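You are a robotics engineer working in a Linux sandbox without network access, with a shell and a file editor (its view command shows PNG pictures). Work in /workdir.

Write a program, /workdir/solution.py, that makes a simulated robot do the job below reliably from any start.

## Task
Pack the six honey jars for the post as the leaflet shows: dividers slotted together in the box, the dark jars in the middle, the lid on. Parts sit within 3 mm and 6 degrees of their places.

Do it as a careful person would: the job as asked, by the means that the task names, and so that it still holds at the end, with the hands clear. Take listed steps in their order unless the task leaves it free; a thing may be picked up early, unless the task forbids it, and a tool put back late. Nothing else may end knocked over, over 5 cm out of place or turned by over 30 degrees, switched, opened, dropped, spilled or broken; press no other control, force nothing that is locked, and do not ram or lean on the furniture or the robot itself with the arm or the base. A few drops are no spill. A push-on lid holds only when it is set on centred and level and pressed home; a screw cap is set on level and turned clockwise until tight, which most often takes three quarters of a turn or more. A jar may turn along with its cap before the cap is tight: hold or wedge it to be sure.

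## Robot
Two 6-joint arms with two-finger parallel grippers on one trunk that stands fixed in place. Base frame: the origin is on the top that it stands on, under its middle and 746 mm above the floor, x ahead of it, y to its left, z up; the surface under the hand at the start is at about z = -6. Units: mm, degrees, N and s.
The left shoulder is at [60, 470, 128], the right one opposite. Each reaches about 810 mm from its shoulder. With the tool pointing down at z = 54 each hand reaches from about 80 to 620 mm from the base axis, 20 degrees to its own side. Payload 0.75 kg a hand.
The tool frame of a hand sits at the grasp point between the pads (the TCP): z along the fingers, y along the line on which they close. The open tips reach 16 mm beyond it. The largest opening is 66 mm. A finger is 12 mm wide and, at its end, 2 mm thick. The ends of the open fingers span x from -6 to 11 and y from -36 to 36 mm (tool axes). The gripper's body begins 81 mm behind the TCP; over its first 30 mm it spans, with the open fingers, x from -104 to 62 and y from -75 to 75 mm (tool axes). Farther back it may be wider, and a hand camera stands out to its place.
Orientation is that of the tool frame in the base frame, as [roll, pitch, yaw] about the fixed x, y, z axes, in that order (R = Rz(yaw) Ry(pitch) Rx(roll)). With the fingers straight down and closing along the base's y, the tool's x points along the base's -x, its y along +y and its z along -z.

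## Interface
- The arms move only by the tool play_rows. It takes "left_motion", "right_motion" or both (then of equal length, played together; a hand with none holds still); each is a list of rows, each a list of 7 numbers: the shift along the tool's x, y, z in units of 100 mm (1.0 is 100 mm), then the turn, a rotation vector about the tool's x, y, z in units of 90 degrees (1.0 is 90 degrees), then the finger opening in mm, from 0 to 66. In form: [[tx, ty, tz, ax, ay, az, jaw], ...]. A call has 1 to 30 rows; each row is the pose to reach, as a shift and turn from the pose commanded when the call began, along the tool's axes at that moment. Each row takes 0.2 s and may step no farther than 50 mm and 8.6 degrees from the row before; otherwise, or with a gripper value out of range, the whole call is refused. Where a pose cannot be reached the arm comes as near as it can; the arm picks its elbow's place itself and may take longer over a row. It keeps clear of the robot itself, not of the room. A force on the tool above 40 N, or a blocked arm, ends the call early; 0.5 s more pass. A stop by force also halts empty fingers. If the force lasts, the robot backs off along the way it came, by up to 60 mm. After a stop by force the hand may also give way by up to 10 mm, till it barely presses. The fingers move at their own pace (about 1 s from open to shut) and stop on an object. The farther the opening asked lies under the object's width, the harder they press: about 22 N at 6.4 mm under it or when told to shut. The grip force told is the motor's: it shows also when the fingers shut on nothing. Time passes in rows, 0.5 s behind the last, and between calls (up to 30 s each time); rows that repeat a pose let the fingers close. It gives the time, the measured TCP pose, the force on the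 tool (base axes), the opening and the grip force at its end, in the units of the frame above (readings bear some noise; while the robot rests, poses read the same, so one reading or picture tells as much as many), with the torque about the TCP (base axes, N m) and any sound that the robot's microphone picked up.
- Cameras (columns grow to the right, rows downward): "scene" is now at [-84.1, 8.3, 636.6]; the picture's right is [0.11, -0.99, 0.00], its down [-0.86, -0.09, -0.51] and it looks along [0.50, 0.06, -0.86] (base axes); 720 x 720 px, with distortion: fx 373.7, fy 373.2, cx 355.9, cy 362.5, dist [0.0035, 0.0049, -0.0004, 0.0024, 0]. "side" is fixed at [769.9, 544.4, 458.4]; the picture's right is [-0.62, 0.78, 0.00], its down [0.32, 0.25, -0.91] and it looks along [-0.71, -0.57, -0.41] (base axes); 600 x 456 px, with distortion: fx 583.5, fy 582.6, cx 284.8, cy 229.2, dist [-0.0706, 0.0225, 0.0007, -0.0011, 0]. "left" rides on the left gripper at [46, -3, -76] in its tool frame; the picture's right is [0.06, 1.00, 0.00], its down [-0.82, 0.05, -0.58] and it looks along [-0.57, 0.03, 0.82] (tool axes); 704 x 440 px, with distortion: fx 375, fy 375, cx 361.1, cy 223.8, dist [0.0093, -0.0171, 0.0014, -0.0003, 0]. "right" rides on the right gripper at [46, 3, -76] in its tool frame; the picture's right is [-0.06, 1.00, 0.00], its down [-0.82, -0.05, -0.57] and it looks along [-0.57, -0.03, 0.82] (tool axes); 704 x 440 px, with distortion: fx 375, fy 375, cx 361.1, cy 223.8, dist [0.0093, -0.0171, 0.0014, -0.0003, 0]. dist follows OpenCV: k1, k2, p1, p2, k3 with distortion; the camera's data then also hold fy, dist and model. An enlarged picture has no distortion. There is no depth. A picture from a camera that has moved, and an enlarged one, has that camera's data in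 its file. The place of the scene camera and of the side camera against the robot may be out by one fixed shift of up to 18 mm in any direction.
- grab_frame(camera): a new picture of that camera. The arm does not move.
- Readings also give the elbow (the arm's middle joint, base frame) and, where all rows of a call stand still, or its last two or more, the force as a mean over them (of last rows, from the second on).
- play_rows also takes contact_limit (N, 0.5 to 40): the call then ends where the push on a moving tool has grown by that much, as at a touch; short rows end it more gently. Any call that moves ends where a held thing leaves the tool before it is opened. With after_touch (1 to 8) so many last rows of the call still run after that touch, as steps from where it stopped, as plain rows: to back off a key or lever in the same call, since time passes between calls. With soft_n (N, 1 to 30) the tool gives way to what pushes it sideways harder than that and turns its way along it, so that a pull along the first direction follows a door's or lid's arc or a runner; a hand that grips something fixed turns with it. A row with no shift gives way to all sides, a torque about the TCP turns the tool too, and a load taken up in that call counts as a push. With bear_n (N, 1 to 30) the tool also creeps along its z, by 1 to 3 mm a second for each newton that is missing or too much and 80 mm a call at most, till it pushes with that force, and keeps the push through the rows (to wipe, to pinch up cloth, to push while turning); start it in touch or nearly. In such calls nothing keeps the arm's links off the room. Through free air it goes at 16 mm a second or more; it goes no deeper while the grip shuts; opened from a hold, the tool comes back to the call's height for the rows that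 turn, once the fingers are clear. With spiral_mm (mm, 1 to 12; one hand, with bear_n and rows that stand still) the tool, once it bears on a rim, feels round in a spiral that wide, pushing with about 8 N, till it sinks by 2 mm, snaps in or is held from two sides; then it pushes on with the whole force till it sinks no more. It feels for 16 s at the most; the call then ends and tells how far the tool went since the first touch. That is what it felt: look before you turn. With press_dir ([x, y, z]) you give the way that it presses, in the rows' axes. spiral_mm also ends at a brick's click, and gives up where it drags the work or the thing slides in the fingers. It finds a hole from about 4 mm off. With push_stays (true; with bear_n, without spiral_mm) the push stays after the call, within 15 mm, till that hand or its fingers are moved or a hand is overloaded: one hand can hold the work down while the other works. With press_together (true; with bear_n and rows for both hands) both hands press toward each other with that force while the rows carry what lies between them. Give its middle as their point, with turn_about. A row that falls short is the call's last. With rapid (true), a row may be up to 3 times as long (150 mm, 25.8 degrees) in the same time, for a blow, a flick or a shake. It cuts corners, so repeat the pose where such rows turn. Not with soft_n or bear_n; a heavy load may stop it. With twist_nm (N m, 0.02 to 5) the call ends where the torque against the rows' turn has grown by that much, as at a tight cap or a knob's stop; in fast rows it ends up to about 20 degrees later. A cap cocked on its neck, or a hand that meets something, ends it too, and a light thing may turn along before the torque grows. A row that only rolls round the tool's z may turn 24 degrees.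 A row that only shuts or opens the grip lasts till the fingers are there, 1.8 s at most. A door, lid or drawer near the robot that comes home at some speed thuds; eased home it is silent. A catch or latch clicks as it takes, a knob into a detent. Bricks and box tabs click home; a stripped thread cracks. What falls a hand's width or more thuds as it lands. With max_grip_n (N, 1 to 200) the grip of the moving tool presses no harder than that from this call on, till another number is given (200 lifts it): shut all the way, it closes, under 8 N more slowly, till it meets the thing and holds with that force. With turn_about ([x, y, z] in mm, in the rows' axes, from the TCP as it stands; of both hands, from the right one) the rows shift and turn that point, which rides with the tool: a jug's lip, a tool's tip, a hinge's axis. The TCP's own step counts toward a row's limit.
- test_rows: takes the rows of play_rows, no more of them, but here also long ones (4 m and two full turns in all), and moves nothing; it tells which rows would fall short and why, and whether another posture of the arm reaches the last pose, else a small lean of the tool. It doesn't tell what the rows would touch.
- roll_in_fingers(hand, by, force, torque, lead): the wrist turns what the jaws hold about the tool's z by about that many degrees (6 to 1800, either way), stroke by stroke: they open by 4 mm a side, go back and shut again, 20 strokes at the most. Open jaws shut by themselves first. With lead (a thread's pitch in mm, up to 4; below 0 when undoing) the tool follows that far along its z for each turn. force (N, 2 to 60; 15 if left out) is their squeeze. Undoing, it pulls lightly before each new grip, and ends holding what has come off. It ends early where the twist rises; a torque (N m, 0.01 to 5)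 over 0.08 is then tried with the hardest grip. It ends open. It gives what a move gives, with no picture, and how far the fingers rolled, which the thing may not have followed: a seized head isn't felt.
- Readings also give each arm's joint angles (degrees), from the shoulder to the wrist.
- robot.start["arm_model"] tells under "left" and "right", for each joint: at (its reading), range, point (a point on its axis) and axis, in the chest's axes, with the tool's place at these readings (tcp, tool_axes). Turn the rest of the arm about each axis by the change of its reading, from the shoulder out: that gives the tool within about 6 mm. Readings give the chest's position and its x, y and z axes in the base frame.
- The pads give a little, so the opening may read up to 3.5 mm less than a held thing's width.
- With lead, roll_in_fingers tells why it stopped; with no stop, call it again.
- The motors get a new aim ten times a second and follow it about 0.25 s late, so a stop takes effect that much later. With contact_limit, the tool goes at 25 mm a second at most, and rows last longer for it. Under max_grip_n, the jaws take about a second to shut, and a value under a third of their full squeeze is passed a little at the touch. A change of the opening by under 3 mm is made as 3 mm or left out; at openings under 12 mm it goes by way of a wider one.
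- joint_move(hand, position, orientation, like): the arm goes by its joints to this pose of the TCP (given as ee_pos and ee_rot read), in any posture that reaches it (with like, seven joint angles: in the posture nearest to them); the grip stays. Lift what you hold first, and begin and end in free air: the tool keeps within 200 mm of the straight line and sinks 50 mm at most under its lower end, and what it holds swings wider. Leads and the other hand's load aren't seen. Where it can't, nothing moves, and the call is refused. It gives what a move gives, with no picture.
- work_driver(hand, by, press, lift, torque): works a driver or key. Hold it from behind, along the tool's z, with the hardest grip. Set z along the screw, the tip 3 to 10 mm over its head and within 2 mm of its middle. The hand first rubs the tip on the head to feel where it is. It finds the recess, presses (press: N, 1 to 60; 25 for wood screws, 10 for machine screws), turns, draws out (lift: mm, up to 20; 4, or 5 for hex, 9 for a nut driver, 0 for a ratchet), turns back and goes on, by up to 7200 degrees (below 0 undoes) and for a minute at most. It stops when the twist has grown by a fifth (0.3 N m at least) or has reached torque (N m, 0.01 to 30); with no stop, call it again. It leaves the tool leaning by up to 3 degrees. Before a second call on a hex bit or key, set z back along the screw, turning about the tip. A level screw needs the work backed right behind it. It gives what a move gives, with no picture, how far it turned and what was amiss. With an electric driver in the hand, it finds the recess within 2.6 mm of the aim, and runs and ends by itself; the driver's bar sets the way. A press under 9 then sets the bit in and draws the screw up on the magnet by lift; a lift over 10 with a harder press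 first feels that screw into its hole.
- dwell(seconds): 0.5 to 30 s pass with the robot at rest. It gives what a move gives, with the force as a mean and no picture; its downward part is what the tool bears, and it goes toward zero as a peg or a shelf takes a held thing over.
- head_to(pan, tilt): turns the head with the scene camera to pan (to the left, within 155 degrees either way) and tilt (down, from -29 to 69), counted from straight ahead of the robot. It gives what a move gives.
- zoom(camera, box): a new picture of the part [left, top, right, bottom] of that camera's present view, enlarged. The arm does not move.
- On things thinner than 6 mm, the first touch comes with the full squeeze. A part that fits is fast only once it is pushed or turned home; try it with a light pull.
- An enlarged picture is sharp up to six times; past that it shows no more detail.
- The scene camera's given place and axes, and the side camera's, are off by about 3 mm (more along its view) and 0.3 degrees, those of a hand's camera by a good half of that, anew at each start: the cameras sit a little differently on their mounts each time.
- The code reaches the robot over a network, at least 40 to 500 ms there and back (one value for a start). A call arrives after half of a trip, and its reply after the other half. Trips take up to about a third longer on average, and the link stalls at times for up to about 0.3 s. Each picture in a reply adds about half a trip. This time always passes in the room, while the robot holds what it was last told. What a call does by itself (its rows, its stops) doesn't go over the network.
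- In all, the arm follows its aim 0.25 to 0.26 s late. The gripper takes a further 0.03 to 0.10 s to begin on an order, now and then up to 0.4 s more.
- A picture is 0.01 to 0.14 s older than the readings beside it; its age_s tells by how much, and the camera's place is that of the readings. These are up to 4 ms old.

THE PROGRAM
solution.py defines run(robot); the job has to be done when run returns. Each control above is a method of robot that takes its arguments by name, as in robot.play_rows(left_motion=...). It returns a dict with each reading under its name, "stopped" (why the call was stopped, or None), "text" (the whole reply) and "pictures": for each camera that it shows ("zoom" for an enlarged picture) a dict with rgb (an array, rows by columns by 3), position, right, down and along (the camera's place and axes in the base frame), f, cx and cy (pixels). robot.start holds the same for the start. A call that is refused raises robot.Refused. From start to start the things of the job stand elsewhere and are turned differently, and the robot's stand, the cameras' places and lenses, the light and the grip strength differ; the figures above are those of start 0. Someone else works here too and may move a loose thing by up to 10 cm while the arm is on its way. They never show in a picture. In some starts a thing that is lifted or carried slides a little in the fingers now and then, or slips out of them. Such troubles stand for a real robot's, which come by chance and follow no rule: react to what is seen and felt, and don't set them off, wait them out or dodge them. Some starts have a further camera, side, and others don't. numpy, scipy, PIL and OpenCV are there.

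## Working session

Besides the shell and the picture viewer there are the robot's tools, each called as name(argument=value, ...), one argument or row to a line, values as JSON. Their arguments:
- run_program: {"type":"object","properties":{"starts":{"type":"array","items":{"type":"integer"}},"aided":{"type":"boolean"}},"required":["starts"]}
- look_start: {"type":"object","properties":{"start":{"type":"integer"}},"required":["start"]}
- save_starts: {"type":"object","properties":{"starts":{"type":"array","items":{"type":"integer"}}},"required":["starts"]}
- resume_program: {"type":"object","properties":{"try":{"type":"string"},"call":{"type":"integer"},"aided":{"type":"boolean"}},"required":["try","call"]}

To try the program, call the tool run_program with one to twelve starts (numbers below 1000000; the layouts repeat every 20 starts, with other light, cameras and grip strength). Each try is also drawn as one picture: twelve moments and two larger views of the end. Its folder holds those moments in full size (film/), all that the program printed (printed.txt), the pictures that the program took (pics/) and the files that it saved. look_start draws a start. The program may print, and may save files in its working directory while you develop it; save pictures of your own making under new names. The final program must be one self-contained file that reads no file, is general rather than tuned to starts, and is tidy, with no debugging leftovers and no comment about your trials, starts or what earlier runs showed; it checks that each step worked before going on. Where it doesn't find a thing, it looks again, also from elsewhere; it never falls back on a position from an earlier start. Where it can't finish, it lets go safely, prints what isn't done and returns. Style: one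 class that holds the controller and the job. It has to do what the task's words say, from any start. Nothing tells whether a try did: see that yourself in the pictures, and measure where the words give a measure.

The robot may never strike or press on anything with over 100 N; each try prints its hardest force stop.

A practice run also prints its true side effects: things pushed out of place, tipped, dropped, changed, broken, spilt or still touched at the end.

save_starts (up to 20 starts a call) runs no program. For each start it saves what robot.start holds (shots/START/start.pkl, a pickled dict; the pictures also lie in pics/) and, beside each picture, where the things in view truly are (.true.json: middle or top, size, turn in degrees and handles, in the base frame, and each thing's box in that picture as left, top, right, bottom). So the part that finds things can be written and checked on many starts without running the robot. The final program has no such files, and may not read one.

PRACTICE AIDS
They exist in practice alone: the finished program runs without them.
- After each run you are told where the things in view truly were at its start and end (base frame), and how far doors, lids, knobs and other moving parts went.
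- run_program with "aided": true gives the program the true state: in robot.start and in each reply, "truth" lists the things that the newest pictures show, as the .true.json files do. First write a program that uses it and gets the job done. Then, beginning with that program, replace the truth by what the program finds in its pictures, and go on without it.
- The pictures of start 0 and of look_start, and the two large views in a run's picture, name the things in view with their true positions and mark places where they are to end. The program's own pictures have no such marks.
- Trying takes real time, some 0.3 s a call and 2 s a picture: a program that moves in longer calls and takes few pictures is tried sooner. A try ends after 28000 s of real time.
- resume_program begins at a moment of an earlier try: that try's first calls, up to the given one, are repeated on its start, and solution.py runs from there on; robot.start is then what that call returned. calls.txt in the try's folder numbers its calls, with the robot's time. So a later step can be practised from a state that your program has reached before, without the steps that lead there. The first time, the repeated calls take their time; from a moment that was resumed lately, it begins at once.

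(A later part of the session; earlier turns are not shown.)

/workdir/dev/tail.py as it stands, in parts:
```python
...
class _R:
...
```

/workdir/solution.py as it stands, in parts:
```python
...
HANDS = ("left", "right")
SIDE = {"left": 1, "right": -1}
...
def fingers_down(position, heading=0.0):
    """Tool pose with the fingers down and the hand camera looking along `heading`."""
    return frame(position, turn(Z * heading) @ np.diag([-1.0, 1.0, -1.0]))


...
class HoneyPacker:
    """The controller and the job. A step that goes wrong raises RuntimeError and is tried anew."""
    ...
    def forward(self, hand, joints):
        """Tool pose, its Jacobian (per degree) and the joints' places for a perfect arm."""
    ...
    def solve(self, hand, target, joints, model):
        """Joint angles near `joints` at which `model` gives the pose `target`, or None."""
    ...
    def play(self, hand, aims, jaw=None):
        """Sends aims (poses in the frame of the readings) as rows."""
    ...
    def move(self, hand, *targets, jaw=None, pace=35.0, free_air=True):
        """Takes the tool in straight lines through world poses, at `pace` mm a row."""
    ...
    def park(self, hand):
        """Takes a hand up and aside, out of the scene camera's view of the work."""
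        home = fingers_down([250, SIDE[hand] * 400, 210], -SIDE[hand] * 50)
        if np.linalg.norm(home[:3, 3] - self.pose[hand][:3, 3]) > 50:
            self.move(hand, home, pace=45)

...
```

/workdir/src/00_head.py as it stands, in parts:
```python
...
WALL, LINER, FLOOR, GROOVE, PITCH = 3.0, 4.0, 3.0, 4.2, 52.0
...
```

```bash
cd /workdir; grep -v candidate runs/005_start0/log.txt | cut -c1-210 | head -120
```

```text
[3] truth ('honey gift box', 169.0, 65.0, 14.0, 94.0, 0)
[3] truth ('long card divider', 264.0, 277.0, 20.0, -91.0, 0)
[3] truth ('short card divider', 164.0, 278.0, 20.0, -91.0, 0)
[3] truth ('short card divider', 214.0, 278.0, 20.0, -91.0, 0)
[3] truth ('green box lid', 352.0, 276.0, 40.0, -91.0, 0)
[3] truth ('light honey jar', 237.0, -133.0, 35.0, 89.0, 0)
[3] truth ('light honey jar', 154.0, -214.0, 35.0, 89.0, 0)
[3] truth ('light honey jar', 319.0, -134.0, 35.0, 89.0, 0)
[3] truth ('light honey jar', 236.0, -215.0, 35.0, 89.0, 0)
[3] truth ('dark honey jar', 155.0, -132.0, 35.0, 89.0, 0)
[3] truth ('dark honey jar', 304.0, -247.0, 35.0, 46.0, 0)
[3] truth ('divider board', 269.0, 277.0, 4.0, -91.0, 0)
[3] truth ('jar board', 236.0, -174.0, -2.0, -91.0, 0)
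[4 6] fit#0 s:bo=0.93/178 box[ 1.7 -0.8 0.6 -0.2 0.1 3.5]
[4 6] fit#1 s:lija3=0.16/13 light jar 3[-1.2 -0.1 0.1 0.2 0.3 0. ]
[4 6] fit#2 s:shdi2=0.04/2 short divider 2[ 0. 0.1 -0.1 -0.1 -0. -0. ]
[4 6] fit#3 s:shdi1=0.06/3 short divider 1[ 0. 0.1 -0. -0.1 -0. -0. ]
[4 6] fit#4 s:lodi=0.00/0 long divider[-0. 0.1 -0.3 -0.1 0.3 0.1]
[4 6] ===== long divider
[5 6] fit#5 s:lilo=1.00/144 lid loose[-4. 3. 0.4 -0.3 -0.1 -0.8]
[6 6] fit#6 s:bo=0.87/72 board[-0.7 -3.7 0.3 -0.1 -0. -0.8]
[6 6] fit#7 s:lolo0=0.93/91 long loose 0[ 0.2 -0.1 0.2 -0.3 0. -0. ]
[6 6] fit#8 s:shlo1=0.91/64 short loose 1[ 0.1 0. 0. 0.1 0. -0. ]
[6 6] fit#9 s:shlo2=0.93/65 short loose 2[ 0.1 -0.1 0. -0. 0. -0. ]
[6 6] plan long divider (np.float64(0.07102359042278247), 1, 'left') 269.21 180.00
[8] truth ('honey pack leaflet', 518.0, 30.0, 127.0, -93.0, 0)
[8 11] fit#10 l:fi=1.00/74 fingers[-2. -0.9 0.9 -0. -0. 0. ]
[8 11] fit#11 l:bo=0.91/179 l:lilo=1.00/31 l:bo=1.00/16 l:lolo0=0.83/24 l:shlo1=1.00/13 l:shlo2=1.00/5 left[ 8.7 0.3 -7.2 -0.6 -0.5 -0.7]
[8 11] plan long divider (np.float64(0.07102359042278247), 1, 'left') 269.21 180.00
[10 14] fit#12 l:bo=1.00/60 l:lilo=0.98/45 l:bo=1.00/11 l:lolo0=0.94/48 l:shlo1=1.00/28 l:shlo2=0.97/36 left[ 0.6 1.1 -0.4 -0.1 -0.1 -0.1] long loose 0[-0.1 0. 0.1 -0. -0. -0.1]
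[11 16] settle [-0.72 0.06 0.34 -0.05 0.18 -0.03] [ 0.23 0.34 -0.31 -0.16 0.29 0.19] [0.99 1.14 0.86 0.9 1.16 1.6 ]
[12 16] fit#13 l:bo=1.00/8 l:lilo=1.00/13 l:bo=1.00/5 l:lolo0=0.92/49 l:shlo1=1.00/29 l:shlo2=0.91/20 left[ 0.4 -0.3 -0.2 -0.1 0.1 -0. ] long loose 0[ 0.1 -0. 0. 0. 0. 0. ]
[13 18] settle [ 0.76 -0.14 -0.13 -0.01 0.14 -0.23] [ 0.21 0.27 -0.25 -0.3 0.39 0.5 ] [0.99 1.14 0.86 0.9 1.16 1.6 ]
[14] !! None {'left_mean force': [1.68, -0.43, 4.02], 'right_mean force': [6.82, 3.85, 3.22]}
[14 20] grip 2.00 22.00
[15 22] grip 2.00 21.50
[16 26] grip 2.00 22.20
[17] truth ('long card divider', 168.0, 67.0, 62.0, -86.0, 2)
[18 26] fit#14 l:bo=0.95/63 l:lodi=0.91/41 s:bo=0.94/125 s:lodi=0.89/47 left[-0. -0.9 0.8 -0.3 0.2 -0. ] long divider[ 0.1 -0. 0. -0.1 -0. -0.4] box[ 0. 0. 0. -0. -0. 0.]
[19 28] grip 2.00 21.60
[20] truth ('long card divider', 168.0, 64.0, 57.0, -86.0, 0)
[21 28] fit#15 l:bo=1.00/64 l:lodi=0.89/40 s:bo=0.94/122 s:lodi=0.94/47 left[-0. -0.2 -0. -0. 0. -0. ] long divider[ 0. -0. -0. -0.1 -0. -0. ] box[ 0. -0. 0. -0. -0. 0.]
[21 28] settle [-0.61 0.66 -3.05 0.33 0.01 0.2 ] [-0.13 -0.52 -0.06 0.49 -0.07 -0.26] [0.88 0.92 0.91 0.6 1.6 0.91]
[22 29] settle [-0.49 0.17 -0.76 0.21 0.25 0.01] [-0.13 -0.52 0.07 0.4 -0.15 -0.2 ] [0.88 0.92 0.91 0.8 1.6 1.08]
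[23 32] entered [ 0.53 1.32 32.77 0.28 -0.71 0.23] [1.0, -0.8, 6.1]
[23 32] grip 2.00 21.90
[24] truth ('honey gift box', 169.0, 64.0, 14.0, 94.0, 0)
[24] truth ('long card divider', 170.0, 65.0, 47.0, -86.0, 3)
[25 32] fit#16 l:bo=0.94/59 l:lodi=0.91/40 s:bo=0.92/117 s:lodi=0.86/42 left[ 0. 0. 0. -0.1 -0. -0. ] long divider[ 0.6 -0. 0.3 -0. -1.8 -0. ] box[-1.2 -0.5 0. -0. -0. -0.2]
[25 32] seen [-0.05 0.81 33.05 0.33 -2.48 0.47]
[26 34] grip 2.00 22.20
[27] truth ('honey gift box', 170.0, 64.0, 14.0, 93.0, 0)
[27] truth ('long card divider', 171.0, 63.0, 59.0, -87.0, 1)
[28 34] fit#17 l:bo=0.90/57 l:lodi=0.89/39 s:bo=0.92/123 s:lodi=0.88/45 left[-0.1 0. -0.2 0. -0. -0. ] long divider[ 0. -0. -0. -0. -0.1 -0. ] box[ 0.4 -0.4 0. -0. -0. -0.2]
[28 34] settle [-1.38 -0.83 -4.97 -0.38 0.38 0.02] [-0.21 -0.34 0.08 0.81 0.03 -0.21] [0.88 0.92 0.9 0.8 1.6 1.12]
[29 36] settle [-0.17 1.03 0.07 0.22 -0.37 -0.2 ] [-0.21 -0.41 0.08 0.52 -0.09 -0.21] [0.88 0.92 0.9 0.6 1.6 1.12]
[30 36] settle [ 0.13 -0.02 0.66 -0.01 -0.52 -0.09] [-0.21 -0.41 0.08 0.52 -0.09 -0.31] [0.88 0.92 0.9 0.6 1.6 1.12]
[31 38] settle [ 0.03 -0.02 0.66 -0.01 -0.51 -0.09] [-0.21 -0.41 0.08 0.52 -0.09 -0.42] [0.88 0.92 0.9 0.6 1.6 1.12]
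[32 38] settle [ 0.03 -0.02 0.66 -0.01 -0.51 -0.09] [-0.21 -0.41 0.08 0.52 -0.09 -0.53] [0.88 0.92 0.9 0.6 1.6 1.12]
[33 40] settle [ 1.41 -1.11 0.58 -0.03 -0.75 0.41] [-0.21 -0.41 0.08 0.52 -0.09 -0.02] [0.88 0.92 0.9 0.6 1.6 1.12]
[34 41] settle [-0.51 -0.75 0.55 0.07 -0.33 -0.28] [-0.21 -0.41 0.08 0.62 -0.06 -0.28] [0.88 0.92 0.9 0.83 1.53 0.6 ]
[35 42] settle [ 0.08 -0.11 0.56 0.2 -0.45 -0.35] [-0.21 -0.41 0.08 0.68 -0.06 -0.55] [0.88 0.92 0.9 0.83 1.54 1.38]
[36 43] settle [-0.1 0.25 0.57 0.29 -0.42 0.13] [-0.21 -0.41 0.08 0.68 -0.06 -0.39] [0.88 0.92 0.9 0.83 1.54 1.38]
[37 45] entered [-0.75 0.46 29.35 -0.02 0.04 -0.04] [-0.3, -0.7, 3.3]
[37 45] grip 2.00 21.40
[38] truth ('long card divider', 170.0, 65.0, 43.0, -87.0, 0)
[39 45] fit#18 l:bo=0.91/50 l:lodi=0.91/40 s:bo=0.93/117 s:lodi=0.84/43 left[ 0.1 -0.1 0. -0.1 0. 0. ] long divider[ 0. -0. -0. -0. 0. 0.] box[-0. -0.3 0. -0. -0. -0.1]
[39 45] seen [-0.86 0.07 29.26 -0.01 0.07 0.08]
[40 48] down [-0.04 0.49 1.82 -0.04 -0.17 0.03] [0.3, -3.9, 6.9]
[41 50] pressed [ 0.32 0.6 1.72 0.01 -0.26 0.02] [-1.7, 1.1, 14.9]
[43] !! None {'left_mean force': [-1.0, 2.27, -0.41], 'right_mean force': [6.63, 3.5, 3.11]}
[47] truth ('long card divider', 171.0, 64.0, 16.0, -87.0, 0)
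[48 60] fit#19 s:bo=0.96/175 box[ 0.1 -0.3 -0. 0. 0. -0.1]
[48 60] fit#20 s:shdi2=0.06/3 short divider 2[ 0.4 -0. -0.7 0. 0.5 -0. ]
[48 60] fit#21 s:shdi1=0.14/7 short divider 1[ 0.3 0.1 -0.7 -0.2 0.4 0.1]
[48 60] fit#22 s:lodi=0.98/86 long divider[-0. -0.2 2. 0.2 -0.1 0. ]
[48 60] in box long divider [-0.02 -0.17 1.98 0.18 -0.1 0.04]
[48 60] ===== short divider 1
[49 60] fit#23 s:lilo=1.00/144 lid loose[-4. 3.3 0.3 -0.3 -0.1 -0.9]
[50 60] fit#24 s:bo=0.90/75 board[-0.7 -3.4 0.2 -0.1 -0. -0.8]
[50 60] fit#25 s:lolo0=0.26/25 long loose 0[-5.9 2.2 0.4 -1.5 0. 0. ]
[50 60] fit#26 s:shlo1=0.90/63 short loose 1[ 0.2 -0. 0. 0.1 0. -0. ]
[50 60] fit#27 s:shlo2=0.93/65 short loose 2[ 0.1 -0.2 0. -0. 0. 0. ]
[50 60] plan short divider 1 (np.float64(3.992584567194874), 1, 'left') 269.18 180.00
[52 65] fit#28 l:bo=0.93/62 l:lodi=0.92/45 l:lilo=1.00/18 l:bo=1.00/12 l:shlo1=0.94/49 l:shlo2=0.97/30 left[ 0.4 -0.1 -0.1 -0. -0.2 0.1] short loose 1[-0.1 -0.1 0.1 0. -0. -0.1]
[53 67] settle [0.62 0.03 0.78 0.16 0.1 0.09] [ 0.07 0.65 -0.39 -0.04 0.47 0.23] [0.85 0.96 0.81 0.68 0.67 1.13]
[54 67] fit#29 l:bo=1.00/24 l:lilo=1.00/16 l:bo=1.00/9 l:shlo1=0.91/53 l:shlo2=0.97/29 left[-0. 0.1 -0.2 -0. 0.1 -0.1] short loose 1[ 0.1 -0.1 0.2 -0. 0. 0. ]
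[55 69] settle [ 0.44 -0.49 -0.18 -0.29 -0.42 0.06] [ 0.03 0.19 0.04 0.05 -0.01 0.07] [0.85 0.96 0.81 0.68 0.67 1.13]
[56] !! None {'left_mean force': [1.25, -2.82, 6.1], 'right_mean force': [6.75, 3.42, 2.86]}
[56 71] grip 2.00 21.80
[57 73] grip 2.00 22.40
[59 79] grip 2.00 21.70
[60] truth ('short card divider', 172.0, 42.0, 63.0, 3.0, 1)
[61 79] fit#30 l:bo=0.82/64 l:lodi=0.89/55 l:shdi1=0.80/39 s:bo=0.97/105 s:lodi=0.95/21 s:shdi1=1.00/6 left[ 0.6 -0.9 0.2 0. -0.1 0. ] short divider 1[-1. 0. 1.1 -0.1 0.6 0. ] box[ 0. 0. 0. -0. 0. 0.]
[62 81] grip 2.00 21.80
[63] truth ('short card divider', 173.0, 36.0, 58.0, 3.0, 1)
[64 81] fit#31 l:bo=0.87/68 l:lodi=0.88/52 l:shdi1=0.82/40 s:bo=0.95/103 s:lodi=0.93/13 s:shdi1=1.00/5 left[-0.1 0.1 0. -0. -0.1 0. ] short divider 1[ 0. -0. -0. -0.1 0.1 -0. ] box[-0. -0. 0. -0. -0. -0.]
[64 81] settle [-0.61 2.24 -5.1 0.36 -0.07 0.01] [ 0.11 -0.24 0.16 0.58 -0.22 0.05] [0.88 0.81 0.6 0.6 1. 0.77]
[65 82] settle [-0.26 -0.11 -0.66 -0.29 -0.17 0.01] [0.11 0.02 0.16 0.58 0.03 0.05] [0.88 0.81 0.6 0.6 1.58 0.77]
[66 85] entered [-1.43 0.57 26.85 0.55 0.14 -0.11] [0.2, -1.5, 3.3]
[66 85] grip 2.00 21.90
[67] truth ('honey gift box', 170.0, 65.0, 14.0, 93.0, 0)
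[67] truth ('long card divider', 171.0, 65.0, 16.0, -87.0, 0)
[67] truth ('short card divider', 171.0, 39.0, 41.0, 3.0, 1)
[68 85] fit#32 l:bo=0.86/64 l:lodi=0.85/28 l:shdi1=0.96/45 s:bo=0.98/93 s:lodi=0.44/4 s:shdi1=1.00/4 left[-0.2 -0. -0.2 -0.1 -0. -0. ] short divider 1[ 0.6 0. -0.6 -0.2 -0.4 -0.2] box[ 0.7 0.1 0. -0. 0. -0.2]
[68 85] seen [-0.4 -0.12 26.47 0.47 -0.26 -0.07]
[69 88] down [-0.6 -0.5 1.71 -0.02 0.2 0.22] [0.1, -3.2, 16.5]
[70 90] pressed [-0.06 -1.49 1.91 -0.41 -0.11 0.11] [0.1, -1.7, 19.7]
[72] !! None {'left_mean force': [0.25, -1.54, 0.71], 'right_mean force': [6.59, 3.54, 2.62]}
[76] truth ('long card divider', 170.0, 64.0, 16.0, -87.0, 0)
[76] truth ('short card divider', 172.0, 38.0, 16.0, 3.0, 0)
[77 100] fit#33 s:bo=0.95/173 box[-0.8 -0.2 -0. 0. -0. 0. ]
[77 100] fit#34 s:shdi2=0.06/3 short divider 2[ 0.4 -0.1 -0.5 0.2 0.7 0. ]
[77 100] fit#35 s:shdi1=0.98/56 short divider 1[-0.4 0.5 0.9 -0.3 0.4 0. ]
[77 100] in box short divider 1 [-0.35 0.48 0.89 -0.25 0.41 0.03]
[77 100] fit#36 s:lodi=0.99/87 long divider[ 0.2 0. 1.3 0.2 -0.5 -0.1]
[77 100] in box long divider [ 0.21 0.03 1.29 0.16 -0.46 -0.09]
[77 100] ===== short divider 2
[78 100] fit#37 s:lilo=1.00/144 lid loose[-3.9 3.4 0.3 -0.2 -0.1 -0.8]
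[79 100] fit#38 s:bo=0.89/74 board[-0.7 -3.3 0.2 -0.1 -0. -0.8]
```

View /workdir/runs/005_start0/film.png

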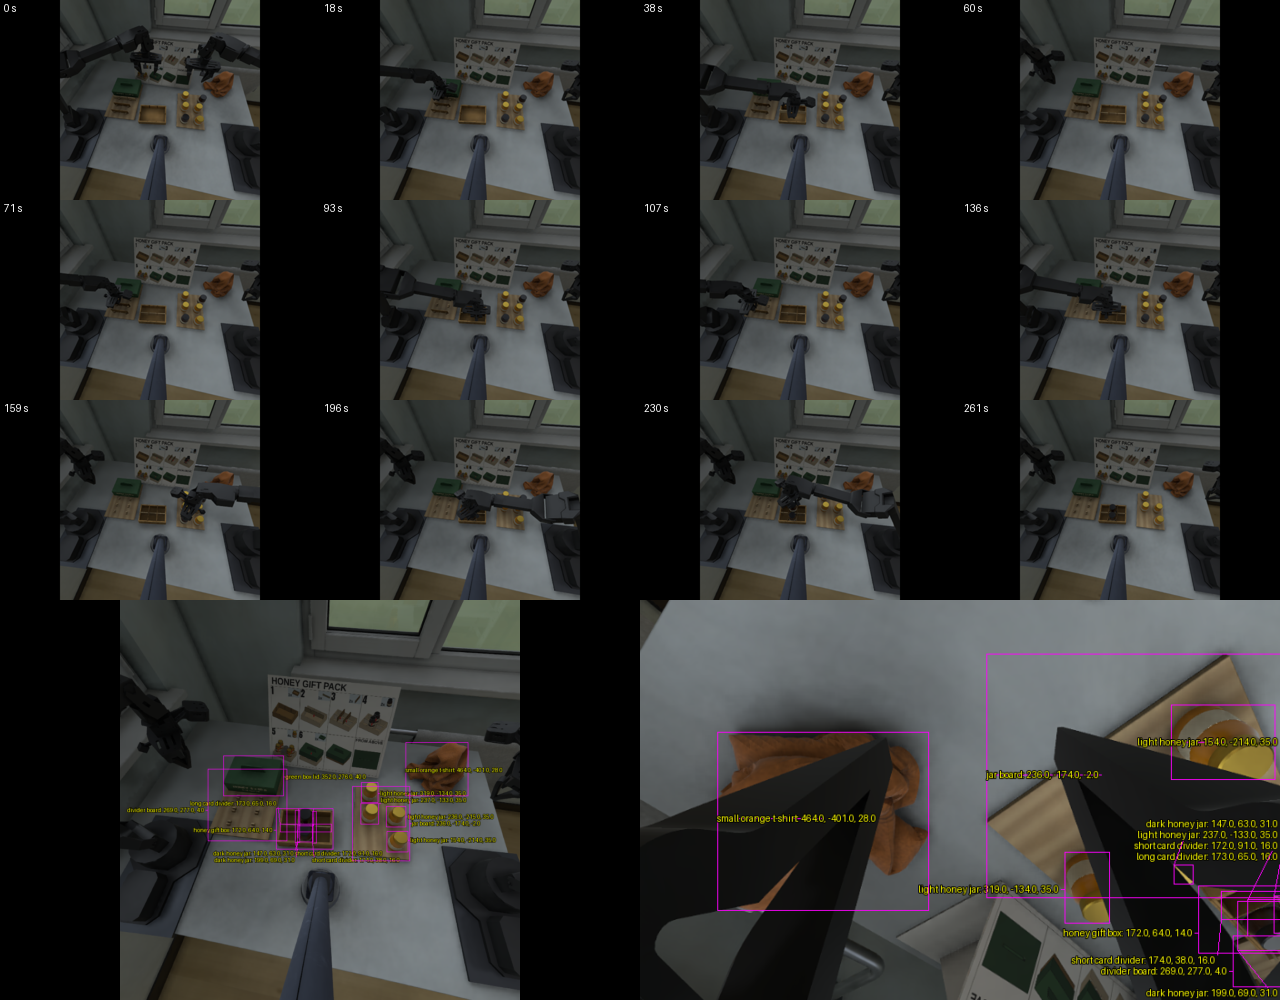

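```bash
cd /workdir; grep -v -e candidate -e 'mean force' -e '\] grip' runs/005_start0/log.txt | cut -c1-230 | awk -F'[][ ]' '$2>=84' | head -150
```

```text
[84 109] settle [-0.78 -0.87 0.7 -0.12 -0.06 0.22] [ 0.41 0.5 -0.15 0.14 -0.07 0.02] [0.96 0.94 0.99 0.74 1.6 0.77]
[85 110] settle [ 1.88 0.42 0.33 0.29 0.25 -0.29] [-0.07 0.64 -0.15 0.14 0.35 -0.35] [0.6 0.94 0.99 0.74 1.6 0.6 ]
[86 111] settle [-1.2 0.07 -0.32 0.13 -0.28 -0.16] [-0.05 0.64 -0.15 0.14 0.38 -0.3 ] [0.6 0.94 0.99 0.74 1.6 0.6 ]
[87 112] settle [-1.11 0.46 -0.32 0.01 -0.27 -0.21] [-0.05 0.64 -0.15 0.19 0.02 -0.3 ] [0.6 0.94 0.99 0.85 1.6 0.6 ]
[88 113] settle [ 0.76 -0.16 -0.29 0.02 0.33 0.21] [-0.05 0.64 -0.15 -0.14 0.21 -0.17] [0.6 0.94 0.99 0.85 1.6 0.96]
[93] truth ('short card divider', 171.0, 92.0, 64.0, 3.0, 2)
[94 123] fit#44 l:bo=0.92/48 l:shdi1=0.97/33 l:lodi=0.81/54 l:shdi2=0.90/44 s:bo=0.98/121 s:shdi1=1.00/29 s:lodi=1.00/34 s:shdi2=0.60/3 left[ 0.2 -0.4 0.1 0.1 -0.1 0.1] short divider 2[ 0.2 -0.2 0. -0.1 0.1 0. ] box[-0. 0. -0. -0.
[96] truth ('short card divider', 169.0, 90.0, 57.0, 3.0, 1)
[97 125] fit#45 l:bo=0.91/60 l:shdi1=0.94/33 l:lodi=0.79/44 l:shdi2=0.82/40 s:bo=0.94/116 s:shdi1=1.00/26 s:lodi=1.00/24 s:shdi2=0.75/6 left[ 0.1 0.2 0.1 -0. -0.1 -0.1] short divider 2[-0. -0. 0. -0.1 -0. -0.1] box[ 0. 0. 0. -0. -
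[97 125] settle [ 0.44 -0.01 -3.38 0.04 0.04 -0.25] [-0.1 0.1 -0.24 0.62 0.11 -0.49] [0.61 0.7 0.87 0.6 1.6 1. ]
[98 126] settle [ 0.38 0.58 -0.18 -0.04 0.02 0.16] [-0.1 0.19 -0.24 0.53 0.33 -0.34] [0.61 0.7 0.87 0.79 1.6 0.6 ]
[99 127] settle [-0.78 -1.29 -0.23 -0.55 0.32 0.15] [-0.1 0.19 -0.24 0.84 0.09 -0.34] [0.61 0.7 0.87 0.79 1.02 0.62]
[100 128] settle [ 1.25 -0.82 0.12 -0.45 -0.2 -0.14] [-0.1 0.19 -0.24 0.58 -0.1 -0.34] [0.61 0.7 0.87 0.6 1.48 0.62]
[101 129] settle [ 0.31 -0.85 0.23 -0.49 0.04 0.03] [-0.1 0.19 -0.24 0.57 -0.31 -0.34] [0.61 0.7 0.87 0.62 1.48 0.62]
[102 130] settle [-0.95 1.94 0.12 0.22 0.35 0.03] [-0.1 0.19 -0.24 0.57 0.24 -0.34] [0.61 0.7 0.87 0.62 1.48 0.62]
[103 132] settle [-0.42 -0.9 0.07 -0.47 0.23 0.03] [-0.1 0.19 -0.24 0.7 0.09 -0.34] [0.61 0.7 0.87 0.89 1.14 0.62]
[104 132] settle [-0.14 0.35 0.17 -0.17 0.19 -0.03] [-0.1 0.19 -0.24 0.75 0.16 -0.34] [0.61 0.7 0.87 0.89 0.97 0.62]
[105 134] settle [-0.05 -0.08 0.47 -0.21 0.18 -0.03] [-0.1 0.19 -0.24 0.75 0.24 -0.34] [0.61 0.7 0.87 0.89 1.17 0.62]
[106 136] entered [-0.77 0.56 28.9 0.12 0.23 0.25] [0.5, -2.0, 4.2]
[107] truth ('short card divider', 168.0, 90.0, 43.0, 3.0, 1)
[108 136] fit#46 l:bo=0.88/60 l:shdi1=0.97/28 l:lodi=0.85/34 l:shdi2=0.96/45 s:bo=0.94/113 s:shdi1=1.00/22 s:lodi=0.96/22 s:shdi2=1.00/4 left[ 0.2 -0.2 0. -0. -0.1 -0. ] short divider 2[-0.1 -0.1 0.1 -0.1 0. 0. ] box[ 0.3 -0.1 -0.
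[108 136] seen [-1.12 0.06 28.93 0.06 0.25 0.27]
[109 139] down [ 1.03 0.79 1.4 -0.02 0.04 0.23] [0.6, -2.2, 9.9]
[110 141] pressed [ 1.27 -0.35 1.26 -0.26 -0.12 0.26] [0.9, 0.5, 20.2]
[116] truth ('honey gift box', 171.0, 65.0, 14.0, 93.0, 0)
[116] truth ('short card divider', 171.0, 91.0, 16.0, 3.0, 0)
[116] truth ('short card divider', 173.0, 38.0, 16.0, 3.0, 0)
[117 151] fit#47 s:bo=0.95/171 box[ 0.2 -0.8 -0. 0. -0. 0.3]
[117 151] fit#48 s:shdi2=1.00/58 short divider 2[-0.7 0. 1.8 0.1 0.1 0. ]
[117 151] in box short divider 2 [-0.72 0.04 1.83 0.08 0.09 0.03]
[117 151] fit#49 s:shdi1=0.95/55 short divider 1[-0.3 0.5 0.8 -0.2 0.4 0. ]
[117 151] in box short divider 1 [-0.33 0.5 0.81 -0.23 0.36 0.01]
[117 151] fit#50 s:lodi=1.00/88 long divider[ 0.2 -0. 1.4 0.2 -0.5 -0.1]
[117 151] in box long divider [ 0.23 -0.03 1.42 0.18 -0.47 -0.11]
[117 151] ===== dark jar 1
[118 151] fit#51 s:dalo0=0.97/89 dark loose 0[-2.1 -1.7 2.2 0. -0.1 -0. ]
[118 151] fit#52 s:dalo1=0.93/87 dark loose 1[-0.6 -1.9 0.7 0. -0.1 0. ]
[119 151] fit#53 s:lilo0=0.97/91 light loose 0[-2.5 -0.6 -1.3 0. -0.1 -0. ]
[119 151] fit#54 s:lilo1=0.95/89 light loose 1[ 0.2 -2.4 -1.8 0. -0.1 0. ]
[119 151] fit#55 s:lilo2=0.88/83 light loose 2[-1.7 -0.2 -2.8 0.1 -0.1 0. ]
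[119 151] fit#56 s:lilo3=0.91/86 light loose 3[ 0.2 -1.6 -1.9 0.1 -0. 0. ]
[119 151] plan dark jar 1 (np.float64(15.974862389475424), 9, 'right') 60.00 180.00
[121 156] fit#57 r:fi=0.93/68 fingers[-0.4 0.6 -1. -0. 0. 0. ]
[121 156] fit#58 r:bo=0.95/173 r:shdi2=0.98/59 r:shdi1=0.97/58 r:lodi=0.89/71 right[-13.8 6.9 -7.5 -0.8 -2.5 2. ]
[121 156] plan dark jar 1 (np.float64(4.879907771466028), 9, 'right') 60.00 180.00
[123 159] fit#59 r:bo=0.96/105 r:shdi2=0.78/31 r:shdi1=1.00/45 r:lodi=0.99/72 r:dalo0=0.83/63 r:dalo1=0.50/1 r:lilo1=0.89/41 r:lilo2=0.71/34 right[ 1.3 0.5 -0.9 0. 0.1 0.1] dark loose 0[ 0.5 -0.6 -1.6 0.4 0.1 0. ]
[124 161] settle [ 0.02 -1.26 2.47 -0.16 0.43 0.06] [-0.31 -0.35 0.15 0.66 -0.2 -0.45] [0.65 1.17 0.67 1.03 0.84 1.6 ]
[125 162] settle [ 1.54 -0.86 0.58 0.34 0.39 0.13] [-0.25 -0.3 0.15 0.37 -0.2 -0.12] [0.65 1.17 0.67 1.03 0.84 1.6 ]
[126 163] settle [ 1.48 0.88 0.26 -0.04 0.37 -0.16] [-0.25 -0.3 0.15 0.54 0.11 -0.26] [0.65 1.17 0.67 0.67 1.56 1.2 ]
[127 163] fit#60 r:bo=0.92/86 r:shdi2=0.87/27 r:shdi1=0.93/40 r:lodi=1.00/71 r:dalo0=0.85/66 r:lilo1=0.90/35 r:lilo2=0.55/17 right[ 0.3 -0.3 0.2 -0.1 -0. 0. ] dark loose 0[ 0.1 0. -0.6 0.1 -0. 0. ]
[128 165] settle [-0.56 0.45 0.65 -0.09 0.03 -0.19] [-0.25 -0.13 0.05 0.62 0.04 -0.45] [0.64 1.17 0.67 0.85 1.6 1.6 ]
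[132] truth ('dark honey jar', 148.0, 65.0, 118.0, 78.0, 0)
[133 173] fit#61 r:bo=0.89/50 r:shdi2=0.91/10 r:shdi1=1.00/41 r:lodi=0.97/29 r:daja1=0.98/64 s:bo=0.98/113 s:shdi2=1.00/23 s:shdi1=0.97/30 s:lodi=0.93/37 s:daja1=1.00/46 right[-2.1 -0.5 -0.1 0.2 0.1 -0.2] dark jar 1[-0.3 -0.5 0. -
[133 173] settle [-2.86 -1.82 -8.4 -0.27 0.26 -0.44] [-0.18 0.58 0.26 0.72 -0.16 -0.12] [0.64 1.17 0.83 0.62 1.6 1.6 ]
[134 174] settle [-0.61 0.36 -0.19 0.38 -0.23 0.1 ] [-0.18 0.58 0.2 0.78 -0.18 -0.22] [0.64 1.17 0.83 0.75 1.6 1.6 ]
[136] truth ('dark honey jar', 145.0, 63.0, 66.0, 77.0, 1)
[137 177] fit#62 r:bo=0.82/77 r:shdi2=1.00/17 r:shdi1=1.00/35 r:lodi=0.94/44 r:daja1=0.95/60 s:bo=0.97/96 s:shdi2=1.00/13 s:shdi1=1.00/17 s:lodi=1.00/16 s:daja1=1.00/40 right[-0.2 0.1 0.1 0.2 0.1 0. ] dark jar 1[-0.2 -0. 0.1 0.1 0
[137 177] settle [ 0.32 1.13 3.32 0.75 -0.28 0.31] [-0.19 -0.23 0.37 0.74 -0.33 -0.5 ] [0.64 1.17 0.83 0.84 1.6 1.6 ]
[138 178] settle [ 0.41 0.15 -1.81 0.57 -0.28 -0.55] [-0.19 -0.23 0.63 0.65 -0.62 -0.05] [0.64 1.17 0.63 0.84 0.91 0.6 ]
[139 179] settle [ 0.59 -0.45 1.76 0.4 -0.29 -0.25] [-0.19 -0.23 0.26 0.53 -0.2 0.06] [0.64 1.17 0.6 0.84 0.6 0.91]
[140 180] settle [-1.06 0.61 1.42 0.65 0.03 0.15] [-0.19 -0.23 0.1 0.72 -0.14 -0.11] [0.64 1.17 0.72 0.84 0.74 0.91]
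[141 181] settle [ 1.53 -1.24 -1.26 0.27 -0.51 0.16] [-0.19 -0.23 0.48 0.45 -0.14 -0.19] [0.64 1.17 0.72 0.6 0.74 1.15]
[142 182] settle [ 0.23 2.36 2.17 1.01 -0.24 -0.3 ] [-0.19 -0.23 0.09 0.41 -0.14 0.14] [0.64 1.17 0.6 0.7 0.74 1.15]
[143 183] settle [-0.43 -0.79 -2.02 0.37 -0.05 0.03] [-0.19 -0.23 0.47 0.55 -0.14 0.06] [0.64 1.17 0.6 0.7 0.74 0.93]
[144 184] settle [-0.08 1.93 1.36 0.92 -0.18 0.1 ] [-0.19 -0.23 0.17 0.51 -0.23 0.06] [0.64 1.17 0.6 0.62 0.96 0.93]
[145 185] settle [ 0.23 -1.47 -2.66 0.23 -0.25 0.1 ] [-0.19 -0.23 0.74 0.51 -0.5 -0. ] [0.64 1.17 0.6 0.62 0.96 1.11]
[146 186] settle [-0.13 1.77 6.44 0.84 -0.22 0.08] [-0.19 -0.23 -0.26 0.51 0.45 -0.05] [0.64 1.17 0.6 0.62 0.96 1.11]
[147 187] settle [ 0.05 0.96 -4.59 0.72 -0.21 0.09] [-0.19 -0.23 0.68 0.51 -0.49 -0.14] [0.64 1.17 0.6 0.62 0.6 1.11]
[148 188] settle [ 0.1 -0.17 0.48 0.45 -0.21 -0.15] [-0.19 -0.23 0.55 0.51 -0.32 0.02] [0.64 1.17 0.6 0.62 0.6 1.11]
[149 191] entered [ 1.01 -2.31 21.18 -0.69 -0.16 -0.44] [2.9, 18.9, -0.2]
[150] truth ('honey gift box', 171.0, 64.0, 14.0, 93.0, 0)
[150] truth ('short card divider', 171.0, 90.0, 16.0, 3.0, 0)
[150] truth ('dark honey jar', 146.0, 61.0, 51.0, 77.0, 1)
[151 191] fit#63 r:bo=0.88/77 r:shdi2=0.91/21 r:shdi1=1.00/32 r:lodi=0.98/49 r:daja1=0.94/59 s:bo=0.97/90 s:shdi2=1.00/9 s:shdi1=1.00/13 s:lodi=1.00/14 s:daja1=1.00/39 right[-0.1 0. 0.3 0.1 -0. 0. ] dark jar 1[ 0.1 0.4 -0.2 0.3 -0
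[151 191] seen [ 1.19 -1.76 20.79 -0.42 -0.28 -0.47]
[152 194] down [-0.05 -0.83 1.26 -0.3 0. 0.02] [0.0, 5.7, 20.1]
[153 195] pressed [-0.21 0.32 1.01 0.1 0.04 -0.28] [0.4, 5.2, 21.3]
[159] truth ('honey gift box', 172.0, 65.0, 14.0, 94.0, 0)
[159] truth ('long card divider', 172.0, 65.0, 16.0, -87.0, 0)
[159] truth ('short card divider', 171.0, 91.0, 16.0, 4.0, 0)
[159] truth ('short card divider', 173.0, 38.0, 16.0, 4.0, 0)
[159] truth ('dark honey jar', 146.0, 63.0, 31.0, 77.0, 0)
[160 205] fit#64 s:bo=0.95/171 box[ 0.4 -0.3 -0. -0. -0. 0.2]
[160 205] fit#65 s:daja1=0.91/74 dark jar 1[-0.2 -0.2 2.8 -0.7 0.1 -0. ]
[160 205] in box dark jar 1 [-0.22 -0.22 2.81 -0.73 0.13 -0. ]
[160 205] fit#66 s:shdi2=0.96/54 short divider 2[-0.7 0.1 1.7 -0.1 -0.1 0.1]
[160 205] in box short divider 2 [-0.69 0.07 1.67 -0.07 -0.08 0.05]
[160 205] fit#67 s:shdi1=0.93/54 short divider 1[-0.3 0.5 0.8 -0.2 0.3 -0. ]
[160 205] in box short divider 1 [-0.31 0.51 0.77 -0.24 0.29 -0.01]
[160 205] fit#68 s:lodi=0.97/72 long divider[ 0.2 -0. 1.5 0.2 -0.5 -0.1]
[160 205] in box long divider [ 0.16 -0.01 1.48 0.18 -0.49 -0.1 ]
[160 205] ===== dark jar 2
[161 205] fit#69 s:dalo0=0.91/86 dark loose 0[-0.5 -1.9 0.7 0. -0.1 0. ]
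[162 205] fit#70 s:lilo0=0.90/85 light loose 0[-1.8 -0.2 -2.8 0.1 -0.1 0. ]
[162 205] fit#71 s:lilo1=0.94/88 light loose 1[ 0.2 -2.3 -1.7 0. -0.1 0. ]
[162 205] fit#72 s:lilo2=0.98/92 light loose 2[-2.4 -0.6 -1.4 0. -0.1 -0. ]
[162 205] fit#73 s:lilo3=0.94/88 light loose 3[ 0.3 -1.6 -1.9 0.1 -0. -0. ]
[162 205] plan dark jar 2 (np.float64(25.613393598200574), 9, 'right') 60.00 180.00
[164 209] fit#74 r:dalo0=0.91/67 r:lilo0=0.89/17 r:lilo1=0.95/69 r:lilo3=0.90/83 right[-1. -0.5 0.6 0.1 0.2 0.2] dark loose 0[ 0.8 -0.9 -0.3 0.3 0. -0. ]
[165 211] settle [ 0.1 -0.78 -1.2 0.04 -0.01 0.06] [-0.11 0.13 0.06 -0.2 0.09 0.05] [0.81 0.72 0.6 0.6 1.35 0.75]
[166 211] fit#75 r:dalo0=0.94/73 r:lilo1=0.96/70 r:lilo3=0.96/88 right[ 0.1 -0.6 0.7 -0.3 -0.2 0.1] dark loose 0[ 0.2 -0. -1.2 0. -0.1 0. ]
[167 214] settle [-0.04 0.04 0.67 -0.08 0.34 -0.07] [-0.08 0.39 -0.15 -0.23 0.38 0.02] [0.88 0.72 0.6 0.66 1.35 0.69]
[172] truth ('dark honey jar', 199.0, 65.0, 115.0, 34.0, 1)
[173 223] fit#76 r:bo=0.83/39 r:daja1=0.84/21 r:shdi2=0.83/19 r:shdi1=1.00/20 r:lodi=0.81/42 r:daja2=0.92/61 s:bo=0.93/151 s:daja1=0.90/73 s:shdi2=0.91/48 s:shdi1=0.90/52 s:lodi=0.97/72 s:daja2=0.96/55 right[-0.1 -0.4 0.1 -0.1 0.2
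[173 223] settle [-2.56 2. -4.55 0.66 0.4 -0.07] [-0.16 0.83 -0.12 0.54 -0.05 -0.23] [0.88 0.72 0.62 0.66 1.6 0.69]
[174 225] settle [ 0.21 -0.8 2.65 0.52 -0.12 -0.08] [-0.16 0.83 -0.07 0.55 0.13 -0.18] [0.88 0.72 0.62 0.7 1.6 0.69]
[176] truth ('dark honey jar', 197.0, 65.0, 53.0, 34.0, 2)
[177 227] fit#77 r:bo=0.85/41 r:daja1=0.44/15 r:shdi2=0.88/15 r:shdi1=0.88/21 r:lodi=0.78/32 r:daja2=0.89/58 s:bo=0.94/127 s:daja1=0.93/75 s:shdi2=0.95/37 s:shdi1=0.96/46 s:lodi=0.97/69 s:daja2=0.98/46 right[-0.5 0.1 -0.5 0.1 0.2 
[177 227] settle [ 0.45 2.22 16.77 2.26 -0.04 -0.09] [-0.16 -0.17 0.93 0.45 -0.66 -0.07] [0.88 0.72 0.62 0.9 1.6 0.69]
[178 228] settle [ 0.38 2.74 18.34 1.76 0.06 -0.07] [-0.16 -1.17 0.46 0.45 -0.22 -0.03] [0.88 0.72 0.62 0.9 1.6 0.69]
[179 230] settle [ 0.13 1.32 5.23 0.26 0.31 -0.09] [-0.16 -1.28 0.46 0.45 -0.22 0.04] [0.88 0.72 0.62 0.9 1.6 0.69]
[180 231] settle [0.27 1.89 2.05 0.35 0.34 0.3 ] [-0.16 -1.28 0.14 0.45 -0.19 -0.23] [0.88 0.72 0.87 0.9 1.6 0.69]
[181 232] settle [-0.15 -0.48 -3.11 -0.17 0.53 0.12] [-0.16 -1.28 0.75 0.45 -0.19 -0.26] [0.88 0.72 0.87 0.9 1.6 0.78]
[182 233] settle [ 0.3 0.83 1.73 0.1 0.48 -0.08] [-0.16 -1.28 0.46 0.45 -0.03 -0.26] [0.88 0.72 0.64 0.9 1.24 0.78]
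[183 234] settle [-0.26 1.71 -0.32 0.29 0.56 -0.07] [-0.16 -1.28 0.53 0.45 -0.37 -0.12] [0.88 0.72 0.6 0.9 0.6 1.18]
[184 235] settle [-0.06 1.48 -0.73 0.24 0.59 -0.09] [-0.16 -1.28 0.53 0.55 -0.64 0.05] [0.88 0.72 0.6 1.11 1.25 1.18]
[185 236] settle [ 0.66 -1.22 -0.73 -0.33 0.43 0.27] [-0.16 -1.28 0.53 0.55 -0.41 -0.1 ] [0.88 0.72 0.6 1.11 1.25 1.18]
[186 237] settle [ 0.27 1.38 -0.95 0.22 0.5 -0.08] [-0.16 -1.28 0.53 0.52 -0.63 0.08] [0.88 0.72 0.6 1.16 0.73 0.67]
[187 238] settle [ 0.37 -0.51 2.1 -0.21 0.52 0.27] [-0.16 -1.28 0.06 0.52 -0.09 -0.12] [0.88 0.72 0.6 1.16 0.6 0.6 ]
[188 239] settle [ 0.28 0.14 -2.58 -0.06 0.47 0.33] [-0.16 -1.28 0.65 0.42 -0.67 -0.21] [0.88 0.72 0.6 1.16 0.6 0.88]
[190 242] entered [ 0.48 1.27 32.83 0.39 -0.12 -0.03] [1.2, 5.5, 2.8]
[191] truth ('honey gift box', 172.0, 64.0, 14.0, 93.0, 0)
[191] truth ('long card divider', 172.0, 64.0, 16.0, -87.0, 0)
[191] truth ('dark honey jar', 198.0, 67.0, 63.0, 34.0, 0)
[192 242] fit#78 r:bo=0.85/39 r:daja1=0.59/17 r:shdi2=0.67/12 r:shdi1=0.88/21 r:lodi=0.83/38 r:daja2=0.85/56 s:bo=0.94/131 s:daja1=0.86/70 s:shdi2=0.93/37 s:shdi1=0.96/49 s:lodi=0.93/69 s:daja2=0.89/47 right[-0. -0.2 0.2 -0. 0.1 -
[192 242] seen [ 0.24 1.4 32.82 0.07 0.03 0.13]
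[193 246] down [ 1.29 0.91 4.86 0.36 -0.28 -0.12] [-0.3, -2.7, 0.1]
[194 248] pressed [ 0.01 1.48 2.19 0.5 -0.05 -0.13] [0.6, 4.3, 1.9]
[200] truth ('long card divider', 173.0, 65.0, 16.0, -87.0, 0)
[200] truth ('short card divider', 172.0, 91.0, 16.0, 3.0, 0)
[200] truth ('short card divider', 174.0, 38.0, 16.0, 3.0, 1)
[200] truth ('dark honey jar', 147.0, 63.0, 31.0, 77.0, 0)
[200] truth ('dark honey jar', 199.0, 69.0, 31.0, 35.0, 0)
[201 258] fit#79 s:bo=0.92/160 box[ 0.1 -0.8 -0. -0. -0. -0. ]
[201 258] fit#80 s:daja2=0.93/74 dark jar 2[ 2.3 -1.1 2.4 -0.6 -0. 0. ]
[201 258] in box dark jar 2 [ 2.29 -1.1 2.43 -0.59 -0.03 0. ]
[201 258] fit#81 s:daja1=0.89/73 dark jar 1[ 0.5 -0.1 3.2 -0.8 -0.5 -0. ]
[201 258] in box dark jar 1 [ 0.5 -0.15 3.17 -0.78 -0.55 -0. ]
[201 258] fit#82 s:shdi2=0.91/48 short divider 2[-0.6 -0.4 2.2 0.2 0.1 0.1]
[201 258] in box short divider 2 [-0.61 -0.39 2.25 0.16 0.05 0.08]
[201 258] fit#83 s:shdi1=0.98/57 short divider 1[-0.5 0.5 1.1 0.6 0.6 -0. ]
[201 258] in box short divider 1 [-0.46 0.5 1.13 0.63 0.58 -0.01]
[201 258] fit#84 s:lodi=0.95/70 long divider[ 0.4 -0.1 1.6 0.2 -0.3 -0.1]
[201 258] in box long divider [ 0.38 -0.06 1.59 0.2 -0.3 -0.09]
[201 258] ===== dark jar 1
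[202 258] fit#85 s:dalo0=0.12/11 dark loose 0[-0.9 4.3 2.4 -0. -0. 0. ]
[202 258] fit#86 s:dalo0=0.12/11 dark loose 0[-3.1 6.7 1.3 0. 0. -0. ]
[202 258] fit#87 s:dalo0=0.03/3 dark loose 0[-0.9 7.7 4.1 -0. -0. -0. ]
[203 258] fit#88 s:dalo0=0.16/13 dark loose 0[ 0.2 -0.5 -5. -10.5 0.1 -0. ]
[204 258] fit#89 s:dalo0=0.20/18 dark loose 0[ 2. -6.6 1.2 11.4 -0.2 -0. ]
```

```bash
cd /workdir; ls runs/005_start0; sed -n 20,24p runs/005_start0/calls.txt | cut -c1-600
```

```text
calls.txt
film
film.png
fits.pkl
log.txt
pics
printed.txt
solution.py
20 28.1 s grab_frame
21 28.3 s zoom
22 29.4 s play_rows
23 31.9 s play_rows
24 32.0 s grab_frame
```

```bash
cd /workdir; cat > dev/exp1.py <<'E'

def run(robot):
    P = HoneyPacker(_R(robot)); rng = np.random.default_rng(1); D = []
    for hand in HANDS: P.park(hand)
    for hand, spots in (("left", [(250, 280, 150), (200, -30, 150)]), ("right", [(200, -200, 150), (190, 70, 130)])):
        for k, spot in enumerate(spots):
            P.move(hand, fingers_down(spot, -SIDE[hand] * 60))
            arm = P.arm[hand]
            a0 = P.solve(hand, arm.aim, arm.joints, P.forward); c = arm.joints.copy(); a = a0.copy()
            way = np.ones(6); amp = np.array([.5, 1.6, 1., .7, .7, .7])
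            for i in range(70):
                way = np.where((a - c) * way > amp * rng.uniform(.5, 1, 6), -way, way)
                b = a + way * amp * rng.uniform(0, .6, 6) * (rng.random(6) < .6)
                n = 1 if i % 2 else 3
                P.play(hand, [P.forward(hand, a + (b - a) * min(1, (j + 1) / n))[0] for j in range(n + (i % 4 < 2))])
                a = b
                D.append((hand, k, i, a.copy(), arm.joints.copy(), P.reading[hand + '_joint angles'], P.reading[hand + '_wrist_force'], P.reading[hand + '_wrist_torque']))
        P.park(hand)
    pickle.dump(D, open('d.pkl', 'wb'))
E
cat src/*.py dev/tail.py dev/exp1.py > solution.py
```

```text
(no output)
```

run_program(
  starts=[0,2],
  aided=true,
)

```text
start 0: the program ran to its end; ended at 340 s after 288 calls; force stops 0; side effects: none; picture: runs/006_start0/film.png
truly, at the start (base frame, mm): honey gift box middle [169.0, 65.0, 14.0], turned 94.0 degrees; long card divider middle [264.0, 277.0, 20.0], turned -91.0 degrees; short card divider middle [164.0, 278.0, 20.0], turned -91.0 degrees; short card divider middle [214.0, 278.0, 20.0], turned -91.0 degrees; green box lid middle [352.0, 276.0, 40.0], turned -91.0 degrees; light honey jar middle [237.0, -133.0, 35.0], turned 89.0 degrees; light honey jar middle [154.0, -214.0, 35.0], turned 89.0 degrees; light honey jar middle [319.0, -134.0, 35.0], turned 89.0 degrees; light honey jar middle [236.0, -215.0, 35.0], turned 89.0 degrees; dark honey jar middle [155.0, -132.0, 35.0], turned 89.0 degrees; dark honey jar middle [304.0, -247.0, 35.0], turned 46.0 degrees; jar board middle [236.0, -174.0, -2.0], turned -91.0 degrees; honey pack leaflet middle [518.0, 30.0, 127.0], turned -93.0 degrees; divider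 board middle [269.0, 277.0, 4.0], turned -91.0 degrees; small orange t-shirt middle [464.0, -401.0, 28.0], its own corners (two of the hem, then the upper outer ends) [[454.0, -444.0, -5.0], [437.0, -393.0, -4.0], [461.0, -285.0, -5.0], [519.0, -444.0, -5.0]], the middle of its top edge [466.0, -371.0, 50.0], 18% lying open
truly, at the end (base frame, mm): honey gift box middle [169.0, 65.0, 14.0], turned 94.0 degrees; long card divider middle [264.0, 277.0, 20.0], turned -91.0 degrees; short card divider middle [164.0, 278.0, 20.0], turned -91.0 degrees; short card divider middle [214.0, 278.0, 20.0], turned -91.0 degrees; green box lid middle [352.0, 276.0, 40.0], turned -91.0 degrees; light honey jar middle [237.0, -133.0, 35.0], turned 89.0 degrees; light honey jar middle [154.0, -214.0, 35.0], turned 89.0 degrees; light honey jar middle [319.0, -134.0, 35.0], turned 89.0 degrees; light honey jar middle [236.0, -215.0, 35.0], turned 89.0 degrees; dark honey jar middle [155.0, -132.0, 35.0], turned 89.0 degrees; dark honey jar middle [304.0, -247.0, 35.0], turned 46.0 degrees; divider board middle [269.0, 277.0, 4.0], turned -91.0 degrees; small orange t-shirt middle [464.0, -401.0, 28.0], its own corners (two of the hem, then the upper outer ends) [[454.0, -444.0, -5.0], [437.0, -393.0, -4.0], [461.0, -285.0, -5.0], [519.0, -444.0, -5.0]], the middle of its top edge [466.0, -371.0, 50.0], 18% lying open; jar board middle [236.0, -174.0, -2.0], turned -91.0 degrees

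start 2: the program ran to its end; ended at 321 s after 288 calls; force stops 0; side effects: none; picture: runs/006_start2/film.png
truly, at the start (base frame, mm): honey gift box middle [234.0, -11.0, 15.0], turned -169.0 degrees; long card divider middle [239.0, 235.0, 21.0], turned -92.0 degrees; short card divider middle [140.0, 238.0, 21.0], turned -92.0 degrees; short card divider middle [189.0, 237.0, 21.0], turned -92.0 degrees; green box lid middle [327.0, 232.0, 42.0], turned -92.0 degrees; light honey jar middle [273.0, -166.0, 36.0], turned 101.0 degrees; light honey jar middle [209.0, -262.0, 36.0], turned 101.0 degrees; light honey jar middle [354.0, -150.0, 36.0], turned 101.0 degrees; light honey jar middle [289.0, -246.0, 36.0], turned 101.0 degrees; dark honey jar middle [202.0, -167.0, 36.0], turned -96.0 degrees; dark honey jar middle [370.0, -230.0, 36.0], turned 101.0 degrees; jar board middle [281.0, -206.0, -1.0], turned -79.0 degrees; honey pack leaflet middle [534.0, 43.0, 128.0], turned -87.0 degrees; divider board middle [244.0, 235.0, 5.0], turned -92.0 degrees; small orange t-shirt middle [527.0, -391.0, 30.0], its own corners (two of the hem, then the upper outer ends) [[522.0, -435.0, -4.0], [499.0, -386.0, -3.0], [511.0, -276.0, -4.0], [586.0, -428.0, -4.0]], the middle of its top edge [525.0, -361.0, 51.0], 18% lying open
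truly, at the end (base frame, mm): honey gift box middle [234.0, -11.0, 15.0], turned -169.0 degrees; long card divider middle [239.0, 235.0, 21.0], turned -92.0 degrees; short card divider middle [140.0, 238.0, 21.0], turned -92.0 degrees; short card divider middle [189.0, 237.0, 21.0], turned -92.0 degrees; green box lid middle [327.0, 232.0, 42.0], turned -92.0 degrees; light honey jar middle [273.0, -166.0, 36.0], turned 101.0 degrees; light honey jar middle [209.0, -262.0, 36.0], turned 101.0 degrees; light honey jar middle [354.0, -150.0, 36.0], turned 101.0 degrees; light honey jar middle [289.0, -246.0, 36.0], turned 101.0 degrees; dark honey jar middle [202.0, -167.0, 36.0], turned -96.0 degrees; dark honey jar middle [370.0, -230.0, 36.0], turned 101.0 degrees; divider board middle [244.0, 235.0, 5.0], turned -92.0 degrees; jar board middle [281.0, -206.0, -1.0], turned -79.0 degrees; small orange t-shirt middle [527.0, -391.0, 30.0], its own corners (two of the hem, then the upper outer ends) [[522.0, -435.0, -4.0], [499.0, -386.0, -3.0], [511.0, -276.0, -4.0], [586.0, -428.0, -4.0]], the middle of its top edge [525.0, -361.0, 51.0], 18% lying open
```

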